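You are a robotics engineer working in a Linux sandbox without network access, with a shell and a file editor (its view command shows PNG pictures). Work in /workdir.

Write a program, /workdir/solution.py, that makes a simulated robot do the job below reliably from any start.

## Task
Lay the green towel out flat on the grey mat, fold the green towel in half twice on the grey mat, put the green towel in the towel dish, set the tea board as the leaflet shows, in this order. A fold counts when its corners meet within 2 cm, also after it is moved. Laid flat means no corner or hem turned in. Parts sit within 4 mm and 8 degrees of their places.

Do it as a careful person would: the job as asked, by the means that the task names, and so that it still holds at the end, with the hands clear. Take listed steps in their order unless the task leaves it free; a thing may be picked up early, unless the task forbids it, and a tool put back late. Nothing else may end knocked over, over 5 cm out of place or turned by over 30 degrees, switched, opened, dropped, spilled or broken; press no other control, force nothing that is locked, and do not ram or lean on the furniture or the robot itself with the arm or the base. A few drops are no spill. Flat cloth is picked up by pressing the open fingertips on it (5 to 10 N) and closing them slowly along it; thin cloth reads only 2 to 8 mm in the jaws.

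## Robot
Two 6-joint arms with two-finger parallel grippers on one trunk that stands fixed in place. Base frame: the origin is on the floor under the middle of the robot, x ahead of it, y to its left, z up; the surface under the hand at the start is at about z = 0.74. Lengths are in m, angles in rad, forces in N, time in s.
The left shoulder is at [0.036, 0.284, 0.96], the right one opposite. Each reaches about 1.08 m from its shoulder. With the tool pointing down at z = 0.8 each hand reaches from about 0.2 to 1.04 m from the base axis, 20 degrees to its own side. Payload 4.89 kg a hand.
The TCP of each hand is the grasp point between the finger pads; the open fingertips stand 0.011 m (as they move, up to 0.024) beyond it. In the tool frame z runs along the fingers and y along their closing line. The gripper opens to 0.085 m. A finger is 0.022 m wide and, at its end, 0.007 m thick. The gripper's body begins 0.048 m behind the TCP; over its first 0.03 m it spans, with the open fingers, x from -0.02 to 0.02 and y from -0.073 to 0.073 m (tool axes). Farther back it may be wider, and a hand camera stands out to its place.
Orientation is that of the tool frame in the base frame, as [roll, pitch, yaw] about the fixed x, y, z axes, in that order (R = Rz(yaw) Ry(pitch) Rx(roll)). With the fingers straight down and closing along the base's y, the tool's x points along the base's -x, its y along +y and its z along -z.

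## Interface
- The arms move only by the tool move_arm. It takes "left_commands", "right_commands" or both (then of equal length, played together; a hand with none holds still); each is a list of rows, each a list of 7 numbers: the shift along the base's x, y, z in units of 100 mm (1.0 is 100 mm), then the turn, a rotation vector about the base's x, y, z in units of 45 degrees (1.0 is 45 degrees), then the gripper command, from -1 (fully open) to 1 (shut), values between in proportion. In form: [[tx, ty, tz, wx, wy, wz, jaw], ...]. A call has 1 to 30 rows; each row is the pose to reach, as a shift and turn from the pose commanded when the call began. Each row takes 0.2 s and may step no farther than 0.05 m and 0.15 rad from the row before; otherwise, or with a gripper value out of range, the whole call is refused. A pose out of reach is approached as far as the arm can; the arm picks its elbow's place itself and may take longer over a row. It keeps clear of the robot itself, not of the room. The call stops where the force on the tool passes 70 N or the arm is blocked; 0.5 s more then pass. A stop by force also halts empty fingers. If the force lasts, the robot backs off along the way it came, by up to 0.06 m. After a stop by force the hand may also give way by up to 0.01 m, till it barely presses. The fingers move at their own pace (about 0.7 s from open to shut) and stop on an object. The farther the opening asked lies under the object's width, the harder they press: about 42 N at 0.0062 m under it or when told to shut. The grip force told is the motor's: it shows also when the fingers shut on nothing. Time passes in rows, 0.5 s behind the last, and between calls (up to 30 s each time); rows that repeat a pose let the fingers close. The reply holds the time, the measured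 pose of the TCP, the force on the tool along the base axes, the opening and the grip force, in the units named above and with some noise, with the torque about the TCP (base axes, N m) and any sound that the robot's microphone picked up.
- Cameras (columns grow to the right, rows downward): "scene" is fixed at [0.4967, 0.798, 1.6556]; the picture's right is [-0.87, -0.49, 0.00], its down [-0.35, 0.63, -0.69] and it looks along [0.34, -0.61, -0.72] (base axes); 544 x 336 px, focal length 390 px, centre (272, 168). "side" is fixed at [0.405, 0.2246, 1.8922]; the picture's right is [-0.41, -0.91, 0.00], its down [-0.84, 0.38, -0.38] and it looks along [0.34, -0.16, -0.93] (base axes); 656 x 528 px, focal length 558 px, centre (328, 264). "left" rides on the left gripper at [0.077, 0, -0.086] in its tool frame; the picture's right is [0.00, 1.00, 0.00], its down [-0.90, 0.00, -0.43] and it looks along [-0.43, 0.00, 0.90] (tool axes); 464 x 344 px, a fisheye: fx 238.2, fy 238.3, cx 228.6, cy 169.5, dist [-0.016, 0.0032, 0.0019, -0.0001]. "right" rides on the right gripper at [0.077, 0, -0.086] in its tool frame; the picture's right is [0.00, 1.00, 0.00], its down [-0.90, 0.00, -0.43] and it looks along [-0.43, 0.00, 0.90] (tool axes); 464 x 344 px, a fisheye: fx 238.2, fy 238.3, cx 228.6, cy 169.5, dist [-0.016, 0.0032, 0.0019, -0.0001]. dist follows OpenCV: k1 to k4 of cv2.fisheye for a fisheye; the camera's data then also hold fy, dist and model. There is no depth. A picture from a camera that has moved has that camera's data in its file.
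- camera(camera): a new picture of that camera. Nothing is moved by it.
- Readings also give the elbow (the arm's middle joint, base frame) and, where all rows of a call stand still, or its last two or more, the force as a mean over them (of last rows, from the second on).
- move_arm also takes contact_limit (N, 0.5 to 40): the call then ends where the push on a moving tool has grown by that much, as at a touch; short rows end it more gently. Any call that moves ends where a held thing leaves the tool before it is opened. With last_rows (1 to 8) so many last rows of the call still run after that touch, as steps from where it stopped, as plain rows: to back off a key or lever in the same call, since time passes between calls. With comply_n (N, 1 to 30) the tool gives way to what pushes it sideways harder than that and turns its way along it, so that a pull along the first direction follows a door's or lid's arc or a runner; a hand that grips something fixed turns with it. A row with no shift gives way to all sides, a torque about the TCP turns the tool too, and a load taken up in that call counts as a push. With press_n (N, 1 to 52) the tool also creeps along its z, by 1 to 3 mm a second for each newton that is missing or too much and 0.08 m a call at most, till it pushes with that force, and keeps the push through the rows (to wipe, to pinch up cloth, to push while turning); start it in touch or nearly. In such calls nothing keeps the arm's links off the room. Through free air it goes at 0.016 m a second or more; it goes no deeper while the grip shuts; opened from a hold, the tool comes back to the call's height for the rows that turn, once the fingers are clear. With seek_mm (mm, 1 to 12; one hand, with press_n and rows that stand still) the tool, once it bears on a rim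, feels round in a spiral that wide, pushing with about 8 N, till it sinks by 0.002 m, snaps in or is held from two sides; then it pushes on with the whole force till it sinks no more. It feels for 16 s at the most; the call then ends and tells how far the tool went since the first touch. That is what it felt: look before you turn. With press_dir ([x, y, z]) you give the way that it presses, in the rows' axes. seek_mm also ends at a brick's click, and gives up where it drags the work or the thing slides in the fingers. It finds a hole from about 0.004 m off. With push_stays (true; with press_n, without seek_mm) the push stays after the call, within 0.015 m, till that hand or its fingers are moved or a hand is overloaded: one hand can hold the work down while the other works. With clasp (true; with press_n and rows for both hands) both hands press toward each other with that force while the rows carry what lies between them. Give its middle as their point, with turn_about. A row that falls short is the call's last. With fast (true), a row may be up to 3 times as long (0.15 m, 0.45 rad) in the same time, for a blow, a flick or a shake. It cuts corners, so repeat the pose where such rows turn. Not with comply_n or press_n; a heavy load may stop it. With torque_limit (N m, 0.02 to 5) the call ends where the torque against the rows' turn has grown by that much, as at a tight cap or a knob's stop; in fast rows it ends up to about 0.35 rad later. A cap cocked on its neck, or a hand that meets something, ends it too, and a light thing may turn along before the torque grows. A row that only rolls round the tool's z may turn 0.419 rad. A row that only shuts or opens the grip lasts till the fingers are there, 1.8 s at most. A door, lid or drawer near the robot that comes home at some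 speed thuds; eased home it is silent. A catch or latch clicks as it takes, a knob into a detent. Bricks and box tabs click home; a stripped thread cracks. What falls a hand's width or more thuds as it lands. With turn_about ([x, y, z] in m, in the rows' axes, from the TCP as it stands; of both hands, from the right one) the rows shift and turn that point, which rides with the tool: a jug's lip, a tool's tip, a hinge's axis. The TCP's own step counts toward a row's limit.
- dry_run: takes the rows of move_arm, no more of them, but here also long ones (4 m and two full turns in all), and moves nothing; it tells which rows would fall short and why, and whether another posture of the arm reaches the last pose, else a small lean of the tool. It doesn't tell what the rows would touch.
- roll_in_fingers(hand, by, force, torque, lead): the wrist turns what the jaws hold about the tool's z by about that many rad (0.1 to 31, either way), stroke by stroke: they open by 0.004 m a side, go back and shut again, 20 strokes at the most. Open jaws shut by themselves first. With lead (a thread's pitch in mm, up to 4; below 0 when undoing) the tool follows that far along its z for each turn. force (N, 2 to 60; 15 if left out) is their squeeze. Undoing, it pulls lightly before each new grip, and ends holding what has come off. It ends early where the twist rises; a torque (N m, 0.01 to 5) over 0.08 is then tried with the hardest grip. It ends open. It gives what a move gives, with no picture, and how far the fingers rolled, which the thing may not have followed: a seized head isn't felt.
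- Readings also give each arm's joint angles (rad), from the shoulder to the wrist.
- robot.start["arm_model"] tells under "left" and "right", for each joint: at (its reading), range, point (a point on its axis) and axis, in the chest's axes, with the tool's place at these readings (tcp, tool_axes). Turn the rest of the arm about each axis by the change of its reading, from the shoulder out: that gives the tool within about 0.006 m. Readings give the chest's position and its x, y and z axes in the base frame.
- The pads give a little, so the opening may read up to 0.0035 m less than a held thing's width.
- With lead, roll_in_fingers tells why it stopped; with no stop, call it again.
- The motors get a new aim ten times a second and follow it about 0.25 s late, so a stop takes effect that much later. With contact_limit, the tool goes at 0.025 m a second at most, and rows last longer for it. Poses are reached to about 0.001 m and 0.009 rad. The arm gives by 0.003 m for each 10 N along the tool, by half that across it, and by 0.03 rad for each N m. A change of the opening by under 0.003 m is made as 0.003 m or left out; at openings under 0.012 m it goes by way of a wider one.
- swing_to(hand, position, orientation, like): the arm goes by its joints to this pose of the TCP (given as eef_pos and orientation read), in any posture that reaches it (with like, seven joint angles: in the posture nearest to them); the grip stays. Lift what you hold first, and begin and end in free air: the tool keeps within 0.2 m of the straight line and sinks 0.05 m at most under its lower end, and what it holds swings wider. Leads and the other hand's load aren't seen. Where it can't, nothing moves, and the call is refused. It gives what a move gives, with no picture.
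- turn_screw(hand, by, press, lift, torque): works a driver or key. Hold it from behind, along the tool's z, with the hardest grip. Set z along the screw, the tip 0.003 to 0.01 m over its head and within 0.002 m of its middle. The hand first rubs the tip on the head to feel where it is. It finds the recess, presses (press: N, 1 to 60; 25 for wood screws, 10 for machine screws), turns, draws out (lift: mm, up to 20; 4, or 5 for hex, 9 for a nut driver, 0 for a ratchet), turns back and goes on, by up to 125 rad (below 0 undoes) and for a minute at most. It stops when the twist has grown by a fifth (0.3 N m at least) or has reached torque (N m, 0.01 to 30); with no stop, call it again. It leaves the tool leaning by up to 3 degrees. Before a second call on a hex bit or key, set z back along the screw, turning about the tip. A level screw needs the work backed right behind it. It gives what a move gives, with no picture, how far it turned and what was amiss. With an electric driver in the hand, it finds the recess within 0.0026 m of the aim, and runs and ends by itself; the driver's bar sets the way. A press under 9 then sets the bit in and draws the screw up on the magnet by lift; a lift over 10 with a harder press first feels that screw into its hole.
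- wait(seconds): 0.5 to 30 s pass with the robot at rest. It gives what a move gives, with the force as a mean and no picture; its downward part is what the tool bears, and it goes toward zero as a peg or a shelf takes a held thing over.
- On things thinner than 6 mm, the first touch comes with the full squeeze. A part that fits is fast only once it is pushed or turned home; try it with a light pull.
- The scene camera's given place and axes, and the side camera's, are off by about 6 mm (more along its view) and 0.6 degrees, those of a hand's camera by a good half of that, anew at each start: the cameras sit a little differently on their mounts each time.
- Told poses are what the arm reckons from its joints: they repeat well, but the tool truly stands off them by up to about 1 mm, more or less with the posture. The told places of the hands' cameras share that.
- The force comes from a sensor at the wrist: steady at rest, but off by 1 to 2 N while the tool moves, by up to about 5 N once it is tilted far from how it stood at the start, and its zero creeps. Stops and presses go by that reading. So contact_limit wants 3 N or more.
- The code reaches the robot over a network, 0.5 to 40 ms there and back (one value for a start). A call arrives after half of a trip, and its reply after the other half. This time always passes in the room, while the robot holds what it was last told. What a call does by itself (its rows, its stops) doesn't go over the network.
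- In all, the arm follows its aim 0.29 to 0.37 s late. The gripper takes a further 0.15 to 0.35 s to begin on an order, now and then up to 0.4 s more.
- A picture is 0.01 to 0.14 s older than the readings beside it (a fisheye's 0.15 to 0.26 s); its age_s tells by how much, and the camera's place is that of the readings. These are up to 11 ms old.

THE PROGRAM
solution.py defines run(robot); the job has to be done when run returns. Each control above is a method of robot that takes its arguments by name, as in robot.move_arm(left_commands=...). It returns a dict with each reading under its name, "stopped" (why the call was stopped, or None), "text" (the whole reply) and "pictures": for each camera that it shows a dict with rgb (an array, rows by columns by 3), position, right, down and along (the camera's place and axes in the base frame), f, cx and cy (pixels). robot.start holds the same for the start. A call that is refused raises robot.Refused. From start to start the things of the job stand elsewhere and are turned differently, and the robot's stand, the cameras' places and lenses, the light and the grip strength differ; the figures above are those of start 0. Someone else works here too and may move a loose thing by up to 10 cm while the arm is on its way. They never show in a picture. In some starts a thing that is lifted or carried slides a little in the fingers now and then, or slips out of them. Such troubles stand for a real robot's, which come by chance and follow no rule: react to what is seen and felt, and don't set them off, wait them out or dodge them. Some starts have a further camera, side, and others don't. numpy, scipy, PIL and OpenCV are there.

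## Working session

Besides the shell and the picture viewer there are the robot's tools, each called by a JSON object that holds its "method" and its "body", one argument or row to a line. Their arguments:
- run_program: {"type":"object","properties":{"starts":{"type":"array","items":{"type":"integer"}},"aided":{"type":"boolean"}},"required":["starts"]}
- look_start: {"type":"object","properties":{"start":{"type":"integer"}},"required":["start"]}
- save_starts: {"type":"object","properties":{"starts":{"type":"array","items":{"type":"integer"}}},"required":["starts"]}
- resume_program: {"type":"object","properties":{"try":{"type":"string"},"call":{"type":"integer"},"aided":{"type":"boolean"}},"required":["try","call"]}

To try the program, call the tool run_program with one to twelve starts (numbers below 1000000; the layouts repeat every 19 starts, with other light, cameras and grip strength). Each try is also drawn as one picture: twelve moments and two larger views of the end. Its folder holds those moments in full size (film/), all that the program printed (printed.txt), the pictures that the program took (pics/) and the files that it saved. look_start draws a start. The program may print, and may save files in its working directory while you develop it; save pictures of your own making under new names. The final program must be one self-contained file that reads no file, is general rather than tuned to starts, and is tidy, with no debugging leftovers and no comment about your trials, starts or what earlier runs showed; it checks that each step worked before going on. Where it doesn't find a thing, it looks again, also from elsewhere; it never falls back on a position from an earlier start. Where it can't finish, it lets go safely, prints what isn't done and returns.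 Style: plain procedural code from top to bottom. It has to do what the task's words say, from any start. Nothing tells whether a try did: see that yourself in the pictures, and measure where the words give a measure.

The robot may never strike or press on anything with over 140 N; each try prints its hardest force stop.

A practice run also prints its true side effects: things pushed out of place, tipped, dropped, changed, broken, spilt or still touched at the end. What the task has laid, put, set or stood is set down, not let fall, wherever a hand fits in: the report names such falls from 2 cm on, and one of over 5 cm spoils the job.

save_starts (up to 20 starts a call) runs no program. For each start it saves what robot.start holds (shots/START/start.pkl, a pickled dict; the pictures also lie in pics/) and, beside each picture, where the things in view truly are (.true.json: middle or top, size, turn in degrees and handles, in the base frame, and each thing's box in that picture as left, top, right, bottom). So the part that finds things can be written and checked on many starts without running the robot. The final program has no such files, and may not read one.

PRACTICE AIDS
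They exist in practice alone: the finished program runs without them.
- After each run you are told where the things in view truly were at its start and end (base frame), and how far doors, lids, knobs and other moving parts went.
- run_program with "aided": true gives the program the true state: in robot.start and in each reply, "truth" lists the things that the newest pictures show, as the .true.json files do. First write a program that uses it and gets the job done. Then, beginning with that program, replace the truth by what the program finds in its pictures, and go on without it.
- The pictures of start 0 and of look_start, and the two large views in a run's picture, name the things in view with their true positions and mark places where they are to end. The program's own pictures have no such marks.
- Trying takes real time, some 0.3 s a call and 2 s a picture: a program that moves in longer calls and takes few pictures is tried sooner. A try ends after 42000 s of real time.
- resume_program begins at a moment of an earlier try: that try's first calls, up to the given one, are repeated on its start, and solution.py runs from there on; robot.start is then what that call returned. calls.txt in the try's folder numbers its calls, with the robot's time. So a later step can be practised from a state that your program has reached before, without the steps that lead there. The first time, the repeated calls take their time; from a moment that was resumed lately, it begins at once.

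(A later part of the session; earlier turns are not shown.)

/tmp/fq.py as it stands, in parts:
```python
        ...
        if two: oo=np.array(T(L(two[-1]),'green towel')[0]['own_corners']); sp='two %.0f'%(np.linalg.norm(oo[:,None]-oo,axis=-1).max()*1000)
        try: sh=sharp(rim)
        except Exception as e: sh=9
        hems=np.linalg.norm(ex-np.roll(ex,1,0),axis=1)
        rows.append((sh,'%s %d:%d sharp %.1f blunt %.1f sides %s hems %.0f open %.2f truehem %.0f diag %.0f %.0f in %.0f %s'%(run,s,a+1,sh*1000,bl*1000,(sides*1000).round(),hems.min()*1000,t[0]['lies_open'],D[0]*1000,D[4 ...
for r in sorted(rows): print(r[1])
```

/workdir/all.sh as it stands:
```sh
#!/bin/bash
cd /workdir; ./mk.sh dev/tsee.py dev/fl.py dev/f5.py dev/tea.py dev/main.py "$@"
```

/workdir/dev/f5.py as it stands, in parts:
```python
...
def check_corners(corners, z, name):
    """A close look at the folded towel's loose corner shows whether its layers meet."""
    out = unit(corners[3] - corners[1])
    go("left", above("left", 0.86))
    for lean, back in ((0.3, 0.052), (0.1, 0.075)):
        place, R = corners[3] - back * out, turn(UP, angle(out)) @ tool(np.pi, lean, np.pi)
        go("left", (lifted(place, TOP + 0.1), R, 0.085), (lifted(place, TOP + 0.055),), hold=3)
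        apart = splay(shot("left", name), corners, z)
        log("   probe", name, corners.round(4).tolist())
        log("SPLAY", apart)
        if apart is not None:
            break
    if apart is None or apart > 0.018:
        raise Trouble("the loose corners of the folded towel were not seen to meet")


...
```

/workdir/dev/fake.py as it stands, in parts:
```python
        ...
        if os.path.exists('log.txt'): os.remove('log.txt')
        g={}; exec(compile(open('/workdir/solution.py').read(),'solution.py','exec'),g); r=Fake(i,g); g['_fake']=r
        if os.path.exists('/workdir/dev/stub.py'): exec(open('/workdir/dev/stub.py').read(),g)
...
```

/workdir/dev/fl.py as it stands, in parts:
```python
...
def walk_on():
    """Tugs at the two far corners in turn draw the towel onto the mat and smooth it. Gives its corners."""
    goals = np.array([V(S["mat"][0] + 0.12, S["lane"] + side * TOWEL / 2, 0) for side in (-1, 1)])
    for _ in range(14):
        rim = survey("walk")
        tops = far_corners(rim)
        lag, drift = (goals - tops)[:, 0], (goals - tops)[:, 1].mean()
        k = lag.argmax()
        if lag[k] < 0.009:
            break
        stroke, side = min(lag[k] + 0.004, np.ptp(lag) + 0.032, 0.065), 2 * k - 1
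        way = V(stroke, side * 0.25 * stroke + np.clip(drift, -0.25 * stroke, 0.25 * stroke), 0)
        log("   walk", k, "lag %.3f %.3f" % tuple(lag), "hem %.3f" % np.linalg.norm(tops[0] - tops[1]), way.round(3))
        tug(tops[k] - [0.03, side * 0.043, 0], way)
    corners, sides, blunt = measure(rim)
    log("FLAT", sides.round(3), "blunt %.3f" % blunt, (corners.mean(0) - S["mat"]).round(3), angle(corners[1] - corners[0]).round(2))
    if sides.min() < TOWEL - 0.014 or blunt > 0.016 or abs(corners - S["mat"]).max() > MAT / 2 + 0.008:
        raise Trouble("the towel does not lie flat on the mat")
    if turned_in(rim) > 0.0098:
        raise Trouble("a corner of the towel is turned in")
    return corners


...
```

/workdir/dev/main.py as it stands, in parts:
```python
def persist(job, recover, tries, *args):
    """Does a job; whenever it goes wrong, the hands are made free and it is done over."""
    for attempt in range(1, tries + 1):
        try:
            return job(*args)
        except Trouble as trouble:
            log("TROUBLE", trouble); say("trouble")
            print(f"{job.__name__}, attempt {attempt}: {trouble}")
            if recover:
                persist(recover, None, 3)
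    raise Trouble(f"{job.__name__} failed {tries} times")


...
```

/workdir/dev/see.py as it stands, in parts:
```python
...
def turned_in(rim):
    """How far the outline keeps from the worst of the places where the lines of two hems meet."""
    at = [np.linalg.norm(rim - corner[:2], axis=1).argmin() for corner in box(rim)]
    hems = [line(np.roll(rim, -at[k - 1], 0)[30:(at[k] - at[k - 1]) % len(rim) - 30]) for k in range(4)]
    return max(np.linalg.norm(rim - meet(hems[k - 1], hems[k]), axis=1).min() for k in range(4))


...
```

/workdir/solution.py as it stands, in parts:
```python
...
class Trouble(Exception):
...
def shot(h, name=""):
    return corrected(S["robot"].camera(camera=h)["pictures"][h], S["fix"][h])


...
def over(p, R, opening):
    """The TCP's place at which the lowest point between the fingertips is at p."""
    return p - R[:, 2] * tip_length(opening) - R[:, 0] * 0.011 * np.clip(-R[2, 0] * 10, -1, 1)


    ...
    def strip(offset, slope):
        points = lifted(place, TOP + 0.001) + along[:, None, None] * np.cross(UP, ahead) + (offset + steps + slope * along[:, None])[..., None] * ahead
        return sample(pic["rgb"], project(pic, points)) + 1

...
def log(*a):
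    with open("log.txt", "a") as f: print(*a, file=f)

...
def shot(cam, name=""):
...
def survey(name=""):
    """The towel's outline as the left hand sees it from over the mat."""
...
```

```bash
cd /workdir && sed -i 's/((0.3, 0.052), (0.1, 0.075))/((0.3, 0.052), (0.22, 0.066))/' dev/f5.py && sed -i 's/        except Trouble as trouble:\n            log("TROUBLE"/X/' dev/main.py && python3 - <<'E'
s=open('/workdir/dev/main.py').read()
s=s.replace('''        except Trouble as trouble:
            log("TROUBLE"''','''        except (Trouble, ValueError, IndexError) as trouble:
            log("TROUBLE"''')
open('/workdir/dev/main.py','w').write(s)
E
cat > dev/head.py <<'E'
"""Lays out the green towel, folds it twice, puts it in its dish, and sets the tea board.

All things are found in the pictures of the two hand cameras. Each step checks its own result and
raises Trouble if it fell short; the hands are then made free and that part of the job is done over.
"""
E
cat > dev/strip.py <<'E'
"""Builds the tidy solution.py from the dev files."""
import ast, re
parts=[("head",None),("lib",None),("see","Seeing the mat, the dish and the towel"),("tsee","Seeing the tea things"),("fl","Laying the towel out"),("f5","Folding the towel and putting it away"),("tea","Setting the tea board"),("main","The whole job")]
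src="".join((f"\n\n# ---- {t} ----\n" if t else "")+open(f"/workdir/dev/{n}.py").read() for n,t in parts)
lines=src.split("\n")
dbg=[n for n in ast.walk(ast.parse(src)) if isinstance(n,ast.Expr) and isinstance(n.value,ast.Call) and getattr(n.value.func,"id","") in("log","snap","say","compare")]
for n in sorted(dbg,key=lambda n:(n.lineno,n.col_offset),reverse=True):
    head=lines[n.lineno-1][:n.col_offset].rstrip().rstrip(";"); assert not lines[n.end_lineno-1][n.end_col_offset:].strip()
    lines[n.lineno-1:n.end_lineno]=[head] if head else []
s="\n".join(lines)
s=re.sub(r'shot\((h|"left"|"right"), (?:name(?:="")?|"\w+"(?: \+ kind(?:\.replace\(" ", "_"\))?)?)\)',r"shot(\1)",s)
s=re.sub(r'survey\((?:name=""|"\w+")\)',"survey()",s)
s=re.sub(r'(check_corners\([^,]+, [^,]+), (?:name|"\w+")\)',r"\1)",s)
s=re.sub(r"(# ---- .* ----)\n+",r"\1\n\n",s); s=re.sub(r"\n{4,}","\n\n\n",s).rstrip()+"\n"
t=ast.parse(s)
names=[n.id for n in ast.walk(t) if isinstance(n,ast.Name) and isinstance(n.ctx,ast.Load)]
print("unused:",[n.name for n in t.body if isinstance(n,ast.FunctionDef) and n.name not in names and n.name!="run"],"leftover:",re.findall(r"\b(?:snap|say|compare|which|truth|open)\(|(?<!np\.)\blog\(|\"own\"",s),len(s.split("\n")),"lines")
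open("/workdir/solution.py","w").write(s)
E
python3 dev/strip.py; python3 -m pyflakes solution.py 2>&1 | head; grep -n "shot(\|survey(" solution.py | grep -v 'shot("left")\|shot("right")\|shot(h)\|survey()' ; head -30 dev/fake.py
```

```text
unused: [] leftover: [] 1478 lines
python3.13: No module named pyflakes
"""Kinematic stand-in for the robot: runs solution.py offline to catch errors in paths."""
import sys, pickle, json, glob, os, numpy as np
from scipy.spatial.transform import Rotation as Rot
def segd(a,b,c,d):
    t=np.linspace(0,1,9)[:,None]; return np.linalg.norm((a+(b-a)*t)[:,None]-(c+(d-c)*t)[None],axis=-1).min()
class Fake:
    class Refused(Exception): pass
    def __init__(s, i, g, t0=None):
        s.start = pickle.load(open(f'/workdir/shots/{i}/start.pkl','rb')); s.g=g
        th={}
        for f in glob.glob(f'/workdir/shots/{i}/pics/*.true.json'):
            for t in json.load(open(f))['things']: th[(t['name'],str(t.get('centre',t.get('top'))))]=t
        s.start['truth']=list(th.values()); s.now=dict(s.start); s.held=None; s.gap=(9,); s.spare={'left':(9,),'right':(9,)}; s.n=0
    def caps(s,h,p,R):
        k=s.g['links'](h,p,R); b=np.array([.06,.42 if h=='left' else -.42,.96]); m=k['end']+k['across']*.134
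        s.spare[h]=min(s.spare[h],(round(k['spare'],3),s.n))
        o=k['across']*.138
        return [(b+o,k['elbow']+o,.06),(k['elbow']+o,k['elbow'],.06),(k['elbow'],k['end'],.05),(k['end'],m,.05),(m,k['wrist'],.05),(k['wrist'],p-.06*R[:,2],.045),(p-.06*R[:,2],p,.012),(p-.055*R[:,2]-.05*R[:,1],p-.055*R[:,2]+.05*R[:,1],.018),(p-.09*R[:,2],p-.09*R[:,2]+.08*R[:,0],.022)]
    def move_arm(s, **k):
        n=dict(s.now); s.n+=1; P={}
        N=len(k.get('left_commands') or k.get('right_commands'))
        for h in ('left','right'):
            rows=k.get(h+'_commands'); p0=np.array(n[h+'_eef_pos']); R0=Rot.from_euler('xyz',n[h+'_orientation'])
            P[h]=[(p0,R0.as_matrix())]*N
            if rows:
                a=np.array([[0]*7]+rows,float); f=3 if k.get('fast') else 1
                assert len(rows)<=30 and np.linalg.norm(np.diff(a[:,:3],axis=0),axis=1).max()<=0.5*f
                P[h]=[(p0+r[:3]*.1,(Rot.from_rotvec(r[3:6]*np.pi/4)*R0).as_matrix()) for r in a[1:]]
                n[h+'_eef_pos']=P[h][-1][0].round(4).tolist()
                n[h+'_orientation']=Rot.from_matrix(P[h][-1][1]).as_euler('xyz').tolist()
```

```bash
cd /workdir && cat dev/stub.py | cut -c1-220 | head -70; sed -n 31,70p dev/fake.py | cut -c1-200
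```

```text
import json as _j, glob as _g
_st={"k":0}
_my=truth("grey mat",_fake.start)[0]["top"][1]
def shot(cam,name=""): _st["name"]=name; return name
def snap(*a): pass
def find_mat(p,c): return V(.81,_my,0),0.0
def find_dish(p,c): return V(.885,_my-.343,0),0.0
def find_board(p,c): return V(.67,.113 if which() in (1,4) else _my-.315,0),1.6
def calibrate(p,m,y,d): return np.zeros(6),m,y
def towel_mask(pic,c,half,z):
    t=truth("green towel",_fake.start)[0]["centre"] if not _st.get("again") else _st["again"]; X,Y=np.meshgrid(*[np.arange(-half,half,.001)]*2)
    return np.hypot(X+c[0]-t[0],Y+c[1]-t[1])<.07
def hanging_tip(pics,top):
    _st["k"]+=1
    return top-[0,0,(.3 if top[1]<_my-.2 and top[0]>.72 else .33 if _st["k"]<4 and _st.get("twice") else .42)]
_st["twice"]=True
def outline(pic, c, *a, **k):
    x,y=.77,_my-.01; way=1
    if pic=="dish" and not _st.get("again"):
        _st["again"]=[(.885,_my-.343),(.7,_my),(.85,_my+.1)][which()%3]; _st["w"]=-1; return None
    if pic=="triangle":
        A=V(0.60,_my-0.2); P=[A,A+0.3*flat(1.36-.78)[:2],A+.424*flat(1.36)[:2]]
    elif pic in ("walk","spread"):
        _st["w"]=_st.get("w",-1)+1; n=_st["w"]; y=S["lane"]; a=min(.938,.82+.05*((n+1)//2)); b=min(.9385,.821+.05*(n//2))
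        P=[V(.62,y-.158),V(a,y-.158),V(b,y+.158),V(.62,y+.158)]
    else:
        x0,x1,y0,y1={"dish":(.806,.964,_my-.422,_my-.264),"over":(.55,.81,y-.158,y+.158),"flat":(x-.158,x+.158,y-.158,y+.158),"one":(.607,.771,S["lane"]-.158,S["lane"]+.158),"two":(.615,.778,S["edge"]+.01,S["edge"]+.172)
        P=[V(x0,y0),V(x1,y0),V(x1,y1),V(x0,y1)]
    n=len(P)
    return np.concatenate([np.linspace(P[i],P[(i+1)%n],int(np.linalg.norm(P[i]-P[(i+1)%n])*1000),endpoint=False) for i in range(n)])
def squeezes(h): return False
def width(h): return max(0.003,S["now"][h+"_gripper_width"])
_T=Trouble
class Trouble(Exception):
    def __init__(s,*a):
        import traceback; print(a,[f.line[:60] for f in traceback.extract_stack()[2:-2]]); print(open('log.txt').read().split('\n')[-2][:300])
def hem_lines(*a):
    _st["h"]=_st.get("h",0)+1; return 0.0,0.01*(_st["h"]>1)
def set_board(): pass
def splay(*a): return 0.01
                n[h+'_gripper_width']=max(0.0015,(1-a[-1,6])*.0425); n['time_s']=s.now['time_s']+.2*len(rows)+.5
                if a[-1,6]>.9 and s.now[h+'_gripper_width']>0.01: s.held=h
        for l,r in zip(P['left'],P['right']):
            A,B=s.caps('left',*l),s.caps('right',*r)
            s.gap=min(s.gap,min((round(segd(a[0],a[1],b[0],b[1])-a[2]-b[2]+0.02*(i>=5 and j>=3),3),s.n,i,j) for i,a in enumerate(A) for j,b in enumerate(B)))
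        if s.gap[0]<0.03 and s.gap[1]==s.n:
            import traceback; key=tuple(f.name for f in traceback.extract_stack()[3:-2])[:3]
            if key not in s.__dict__.setdefault('told',set()): s.told.add(key); print('   gap',float(s.gap[0]),s.gap[1:],key,np.round(l[0],3),np.round(r[0],3))
        if s.gap[0]<0.03: s.gap=(9,)
        if s.held:
            p=np.array(n[s.held+'_eef_pos'])
            for t in n['truth']:
                if t['name']=='green towel': t['own_corners']=(np.array([[0,0,-(.41 if p[2]>1.35 else .16)],[.05,0,-.15],[0,.05,-.1],[0,0,0]])+p).tolist()
        s.now=n; return n
    def camera(s, camera): return s.now
    def wait(s, seconds): return s.now
if __name__=='__main__':
    os.makedirs('/tmp/fake',exist_ok=True); os.chdir('/tmp/fake')
    for i in map(int,sys.argv[1:]):
        if os.path.exists('log.txt'): os.remove('log.txt')
        g={}; exec(compile(open('/workdir/solution.py').read(),'solution.py','exec'),g); r=Fake(i,g); g['_fake']=r
        if os.path.exists('/workdir/dev/stub.py'): exec(open('/workdir/dev/stub.py').read(),g)
        try: g['run'](r); print(i,'ok',round(r.now['time_s']),'gap',[float(x) for x in r.gap],'spare',{h:[float(x) for x in v] for h,v in r.spare.items()})
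        except Exception as e:
            import traceback; print(i,repr(e),[f.line[:70] for f in traceback.extract_tb(e.__traceback__)[1:4]]); print(open('log.txt').read().split('\n')[-2][:300])
```

```bash
cd /workdir && ./all.sh && timeout 560 python3 dev/fake.py 0 1 6 7 9 16 2>&1 | cut -c1-170 | grep -v "not where it was laid\|^RESULT\|lies folded"
```

```text
0 ok 721 gap [0.046, 159.0, 2.0, 4.0] spare {'left': [0.005, 204.0], 'right': [0.008, 11.0]}
1 ok 724 gap [0.051, 44.0, 5.0, 3.0] spare {'left': [0.007, 185.0], 'right': [0.007, 23.0]}
6 ok 721 gap [0.03, 44.0, 5.0, 3.0] spare {'left': [0.008, 204.0], 'right': [0.017, 11.0]}
7 ok 722 gap [0.05, 159.0, 0.0, 4.0] spare {'left': [0.007, 184.0], 'right': [0.001, 12.0]}
9 ok 722 gap [0.052, 159.0, 0.0, 4.0] spare {'left': [0.006, 185.0], 'right': [0.005, 23.0]}
16 ok 722 gap [0.041, 44.0, 5.0, 3.0] spare {'left': [0.006, 185.0], 'right': [0.007, 11.0]}
```

```bash
cd /workdir && sed 's/try: sh=sharp(rim)/try: sh=turned_in(rim)/' /tmp/fq.py > /tmp/fq2.py && python3 /tmp/fq2.py 075 078 079 | tail -32 | sed 's/hems [0-9]* //'
```

```text
079 118:3 sharp 6.2 blunt 5.0 sides [317. 312.] open 1.00 truehem 309 diag 437 441 in 3 two 16
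079 114:3 sharp 6.6 blunt 15.3 sides [311. 312.] open 0.98 truehem 287 diag 419 444 in 9 
078 106:1 sharp 6.6 blunt 6.4 sides [317. 309.] open 0.97 truehem 301 diag 440 440 in 2 two 21
079 116:1 sharp 7.1 blunt 7.3 sides [316. 316.] open 1.00 truehem 306 diag 437 445 in 2 two 17
075 76:5 sharp 7.2 blunt 5.7 sides [314. 310.] open 0.99 truehem 308 diag 438 439 in 5 
079 128:3 sharp 7.2 blunt 6.3 sides [315. 308.] open 1.00 truehem 301 diag 436 440 in 4 two 13
075 92:4 sharp 7.2 blunt 18.7 sides [308. 308.] open 0.95 truehem 283 diag 409 448 in 16 
075 83:5 sharp 7.3 blunt 5.0 sides [313. 309.] open 0.98 truehem 304 diag 434 441 in 5 
079 114:5 sharp 7.4 blunt 6.5 sides [316. 311.] open 0.98 truehem 305 diag 437 443 in 5 two 215
079 118:2 sharp 7.6 blunt 5.9 sides [317. 312.] open 0.99 truehem 304 diag 441 441 in 4 two 23
079 128:1 sharp 7.7 blunt 10.5 sides [311. 310.] open 0.98 truehem 294 diag 415 444 in 15 two 16
075 76:4 sharp 7.9 blunt 6.0 sides [315. 310.] open 0.98 truehem 308 diag 438 438 in 4 
079 131:1 sharp 7.9 blunt 10.7 sides [319. 307.] open 0.97 truehem 297 diag 439 439 in 2 two 167
079 120:1 sharp 8.0 blunt 7.5 sides [314. 306.] open 0.98 truehem 304 diag 437 442 in 4 two 13
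078 112:1 sharp 8.2 blunt 7.4 sides [316. 311.] open 0.99 truehem 307 diag 438 445 in 4 two 16
075 88:1 sharp 8.4 blunt 11.4 sides [315. 311.] open 0.99 truehem 303 diag 430 448 in 4 
079 128:7 sharp 8.6 blunt 10.4 sides [313. 310.] open 0.98 truehem 302 diag 432 445 in 4 two 22
078 103:1 sharp 9.5 blunt 12.0 sides [314. 306.] open 0.98 truehem 291 diag 435 439 in 5 two 12
079 117:2 sharp 9.6 blunt 13.1 sides [305. 306.] open 0.95 truehem 298 diag 421 447 in 6 two 36
079 114:6 sharp 10.3 blunt 14.4 sides [315. 313.] open 0.99 truehem 298 diag 423 448 in 3 
075 79:1 sharp 10.4 blunt 9.4 sides [314. 307.] open 0.98 truehem 299 diag 425 443 in 6 two 15
079 128:4 sharp 10.5 blunt 6.7 sides [313. 312.] open 0.99 truehem 299 diag 426 439 in 16 two 197
079 114:8 sharp 10.5 blunt 7.4 sides [317. 313.] open 0.99 truehem 304 diag 429 442 in 7 two 53
075 92:5 sharp 11.3 blunt 21.6 sides [275. 293.] open 0.81 truehem 245 diag 359 415 in 21 
079 122:1 sharp 11.8 blunt 9.9 sides [313. 311.] open 0.98 truehem 301 diag 425 440 in 12 two 14
075 80:3 sharp 12.0 blunt 13.7 sides [313. 311.] open 0.98 truehem 293 diag 416 448 in 10 two 17
075 92:6 sharp 12.3 blunt 10.8 sides [316. 312.] open 0.98 truehem 301 diag 429 435 in 18 
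075 83:4 sharp 12.8 blunt 9.3 sides [314. 309.] open 0.98 truehem 295 diag 416 440 in 12 
079 128:8 sharp 14.4 blunt 9.4 sides [311. 310.] open 0.97 truehem 291 diag 417 437 in 13 two 22
078 113:1 sharp 14.8 blunt 10.8 sides [313. 308.] open 0.99 truehem 299 diag 420 444 in 12 two 21
075 80:2 sharp 15.8 blunt 17.6 sides [315. 314.] open 0.99 truehem 286 diag 404 445 in 19 
075 83:3 sharp 37.9 blunt 120.3 sides [311. 310.] open 0.84 truehem 210 diag 313 436 in 136 
```

```bash
cd /workdir && sed 's/try: sh=sharp(rim)/try: sh=turned_in(rim); dg=min(np.ptp(rim@unit(c[k+2]-c[k])[:2]) for k in (0,1))/; s/rows.append((sh,/rows.append((-dg,"%.0f "%(dg*1000)+/' /tmp/fq.py > /tmp/fq2.py && python3 /tmp/fq2.py 075 078 079 | grep -v " 92:" | tail -28 | sed 's/hems [0-9]* //; s/sides.*open//'
```

```text
432 079 114:5 sharp 7.4 blunt 6.5  0.98 truehem 305 diag 437 443 in 5 two 215
432 079 128:7 sharp 8.6 blunt 10.4  0.98 truehem 302 diag 432 445 in 4 two 22
431 075 82:1 sharp 5.5 blunt 6.3  0.98 truehem 305 diag 441 442 in 6 two 15
431 075 76:1 sharp 5.7 blunt 7.3  0.98 truehem 309 diag 440 445 in 6 
431 079 117:1 sharp 4.4 blunt 6.8  0.96 truehem 295 diag 433 441 in 5 
431 079 128:3 sharp 7.2 blunt 6.3  1.00 truehem 301 diag 436 440 in 4 two 13
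431 075 76:6 sharp 6.0 blunt 7.8  0.99 truehem 306 diag 434 444 in 5 
430 075 80:1 sharp 5.8 blunt 8.2  0.99 truehem 303 diag 432 446 in 2 
430 075 76:3 sharp 5.9 blunt 8.7  0.98 truehem 307 diag 434 442 in 3 
429 079 119:1 sharp 4.4 blunt 7.0  0.99 truehem 303 diag 434 444 in 4 two 14
428 075 88:1 sharp 8.4 blunt 11.4  0.99 truehem 303 diag 430 448 in 4 
428 075 83:6 sharp 5.0 blunt 7.2  0.98 truehem 299 diag 433 434 in 8 
427 079 122:1 sharp 11.8 blunt 9.9  0.98 truehem 301 diag 425 440 in 12 two 14
426 075 83:4 sharp 12.8 blunt 9.3  0.98 truehem 295 diag 416 440 in 12 
426 075 79:1 sharp 10.4 blunt 9.4  0.98 truehem 299 diag 425 443 in 6 two 15
426 079 114:2 sharp 5.9 blunt 13.5  0.97 truehem 302 diag 433 446 in 5 two 23
426 078 99:1 sharp 5.9 blunt 5.4  0.98 truehem 307 diag 435 448 in 6 two 16
425 078 113:1 sharp 14.8 blunt 10.8  0.99 truehem 299 diag 420 444 in 12 two 21
425 075 76:2 sharp 5.3 blunt 4.8  0.92 truehem 283 diag 423 429 in 9 
425 078 103:1 sharp 9.5 blunt 12.0  0.98 truehem 291 diag 435 439 in 5 two 12
425 079 128:1 sharp 7.7 blunt 10.5  0.98 truehem 294 diag 415 444 in 15 two 16
425 079 114:3 sharp 6.6 blunt 15.3  0.98 truehem 287 diag 419 444 in 9 
424 079 128:8 sharp 14.4 blunt 9.4  0.97 truehem 291 diag 417 437 in 13 two 22
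423 075 80:2 sharp 15.8 blunt 17.6  0.99 truehem 286 diag 404 445 in 19 
422 079 114:6 sharp 10.3 blunt 14.4  0.99 truehem 298 diag 423 448 in 3 
420 075 80:3 sharp 12.0 blunt 13.7  0.98 truehem 293 diag 416 448 in 10 two 17
415 079 117:2 sharp 9.6 blunt 13.1  0.95 truehem 298 diag 421 447 in 6 two 36
325 075 83:3 sharp 37.9 blunt 120.3  0.84 truehem 210 diag 313 436 in 136 
```

```bash
cd /workdir && python3 - <<'E'
def sub(f,a,b):
    s=open(f).read(); assert s.count(a)==1,(f,a,s.count(a)); open(f,'w').write(s.replace(a,b))
sub('dev/fl.py',' or blunt > 0.016 or ',' or ')
sub('dev/fl.py','if turned_in(rim) > 0.0098:','if blunt > 0.014 or blunt + turned_in(rim) > 0.0168:')
E
./all.sh && python3 dev/fake.py 3 2>&1 | tail -1 | cut -c1-150; python3 dev/strip.py && cp solution.py dev/old/sol080.py; sed -n '/^def survey(/,/^def parking/p;/^def check_corners/,/^def put_towel_away/p;/^# ---- The whole/,$p' solution.py; ls runs/079_start115 | grep -v pkl; ls runs/079_start115/pics | head -5; head -5 runs/079_start115/calls.txt | cut -c1-300; df -h /workdir | tail -1
```

```text
3 ok 722 gap [0.046, 159.0, 2.0, 4.0] spare {'left': [0.007, 185.0], 'right': [0.007, 23.0]}
unused: [] leftover: [] 1478 lines
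def survey():
    """The towel's outline as the left hand sees it from over the mat."""
    for y in (0, -0.05):
        go("left", above("left", 0.86), (on_mat(-0.11, y, 0.35), point(0, 0.1), 0.085), hold=2)
        rim = outline(shot("left"), S["mat"])
        if rim is not None:
            return rim
    raise Trouble("the green towel does not lie on the mat")


def parking(h):
def check_corners(corners, z):
    """A close look at the folded towel's loose corner shows whether its layers meet."""
    out = unit(corners[3] - corners[1])
    go("left", above("left", 0.86))
    for lean, back in ((0.3, 0.052), (0.22, 0.066)):
        place, R = corners[3] - back * out, turn(UP, angle(out)) @ tool(np.pi, lean, np.pi)
        go("left", (lifted(place, TOP + 0.1), R, 0.085), (lifted(place, TOP + 0.055),), hold=3)
        apart = splay(shot("left"), corners, z)
        if apart is not None:
            break
    if apart is None or apart > 0.018:
        raise Trouble("the loose corners of the folded towel were not seen to meet")


def put_towel_away():
# ---- The whole job ----

def persist(job, recover, tries, *args):
    """Does a job; whenever it goes wrong, the hands are made free and it is done over."""
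    for attempt in range(1, tries + 1):
        try:
            return job(*args)
        except (Trouble, ValueError, IndexError) as trouble:
            print(f"{job.__name__}, attempt {attempt}: {trouble}")
            if recover:
                persist(recover, None, 3)
    raise Trouble(f"{job.__name__} failed {tries} times")


def release():
    """Both grippers open where they are."""
    S["laden"] = False
    move(**{h: (None, None, min(0.085, width(h) + 0.02)) for h in HANDS}, hold=3)


def run(robot):
    begin(robot)
    undone = ["laying out, folding and putting away the towel", "setting the tea board"]
    try:
        persist(locate_mat, None, 3)
        persist(put_towel_away, put_down, 16)
        undone.pop(0)
        set_board()
        undone.pop(0)
    except Trouble as trouble:
        print("Stopped:", trouble)
        with contextlib.suppress(Trouble):
            release()
    print("Not done: " + "; ".join(undone) if undone else "The towel lies folded in its dish and the tea board is set.")
calls.txt
film.png
log.txt
printed.txt
solution.py
1 1.1 s move_arm
2 2.8 s move_arm
3 2.8 s camera
4 6.4 s move_arm
5 6.4 s camera
/dev/vda        252G  6.4G   75G   8% /ls: cannot access 'runs/079_start115/pics': No such file or directory
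```

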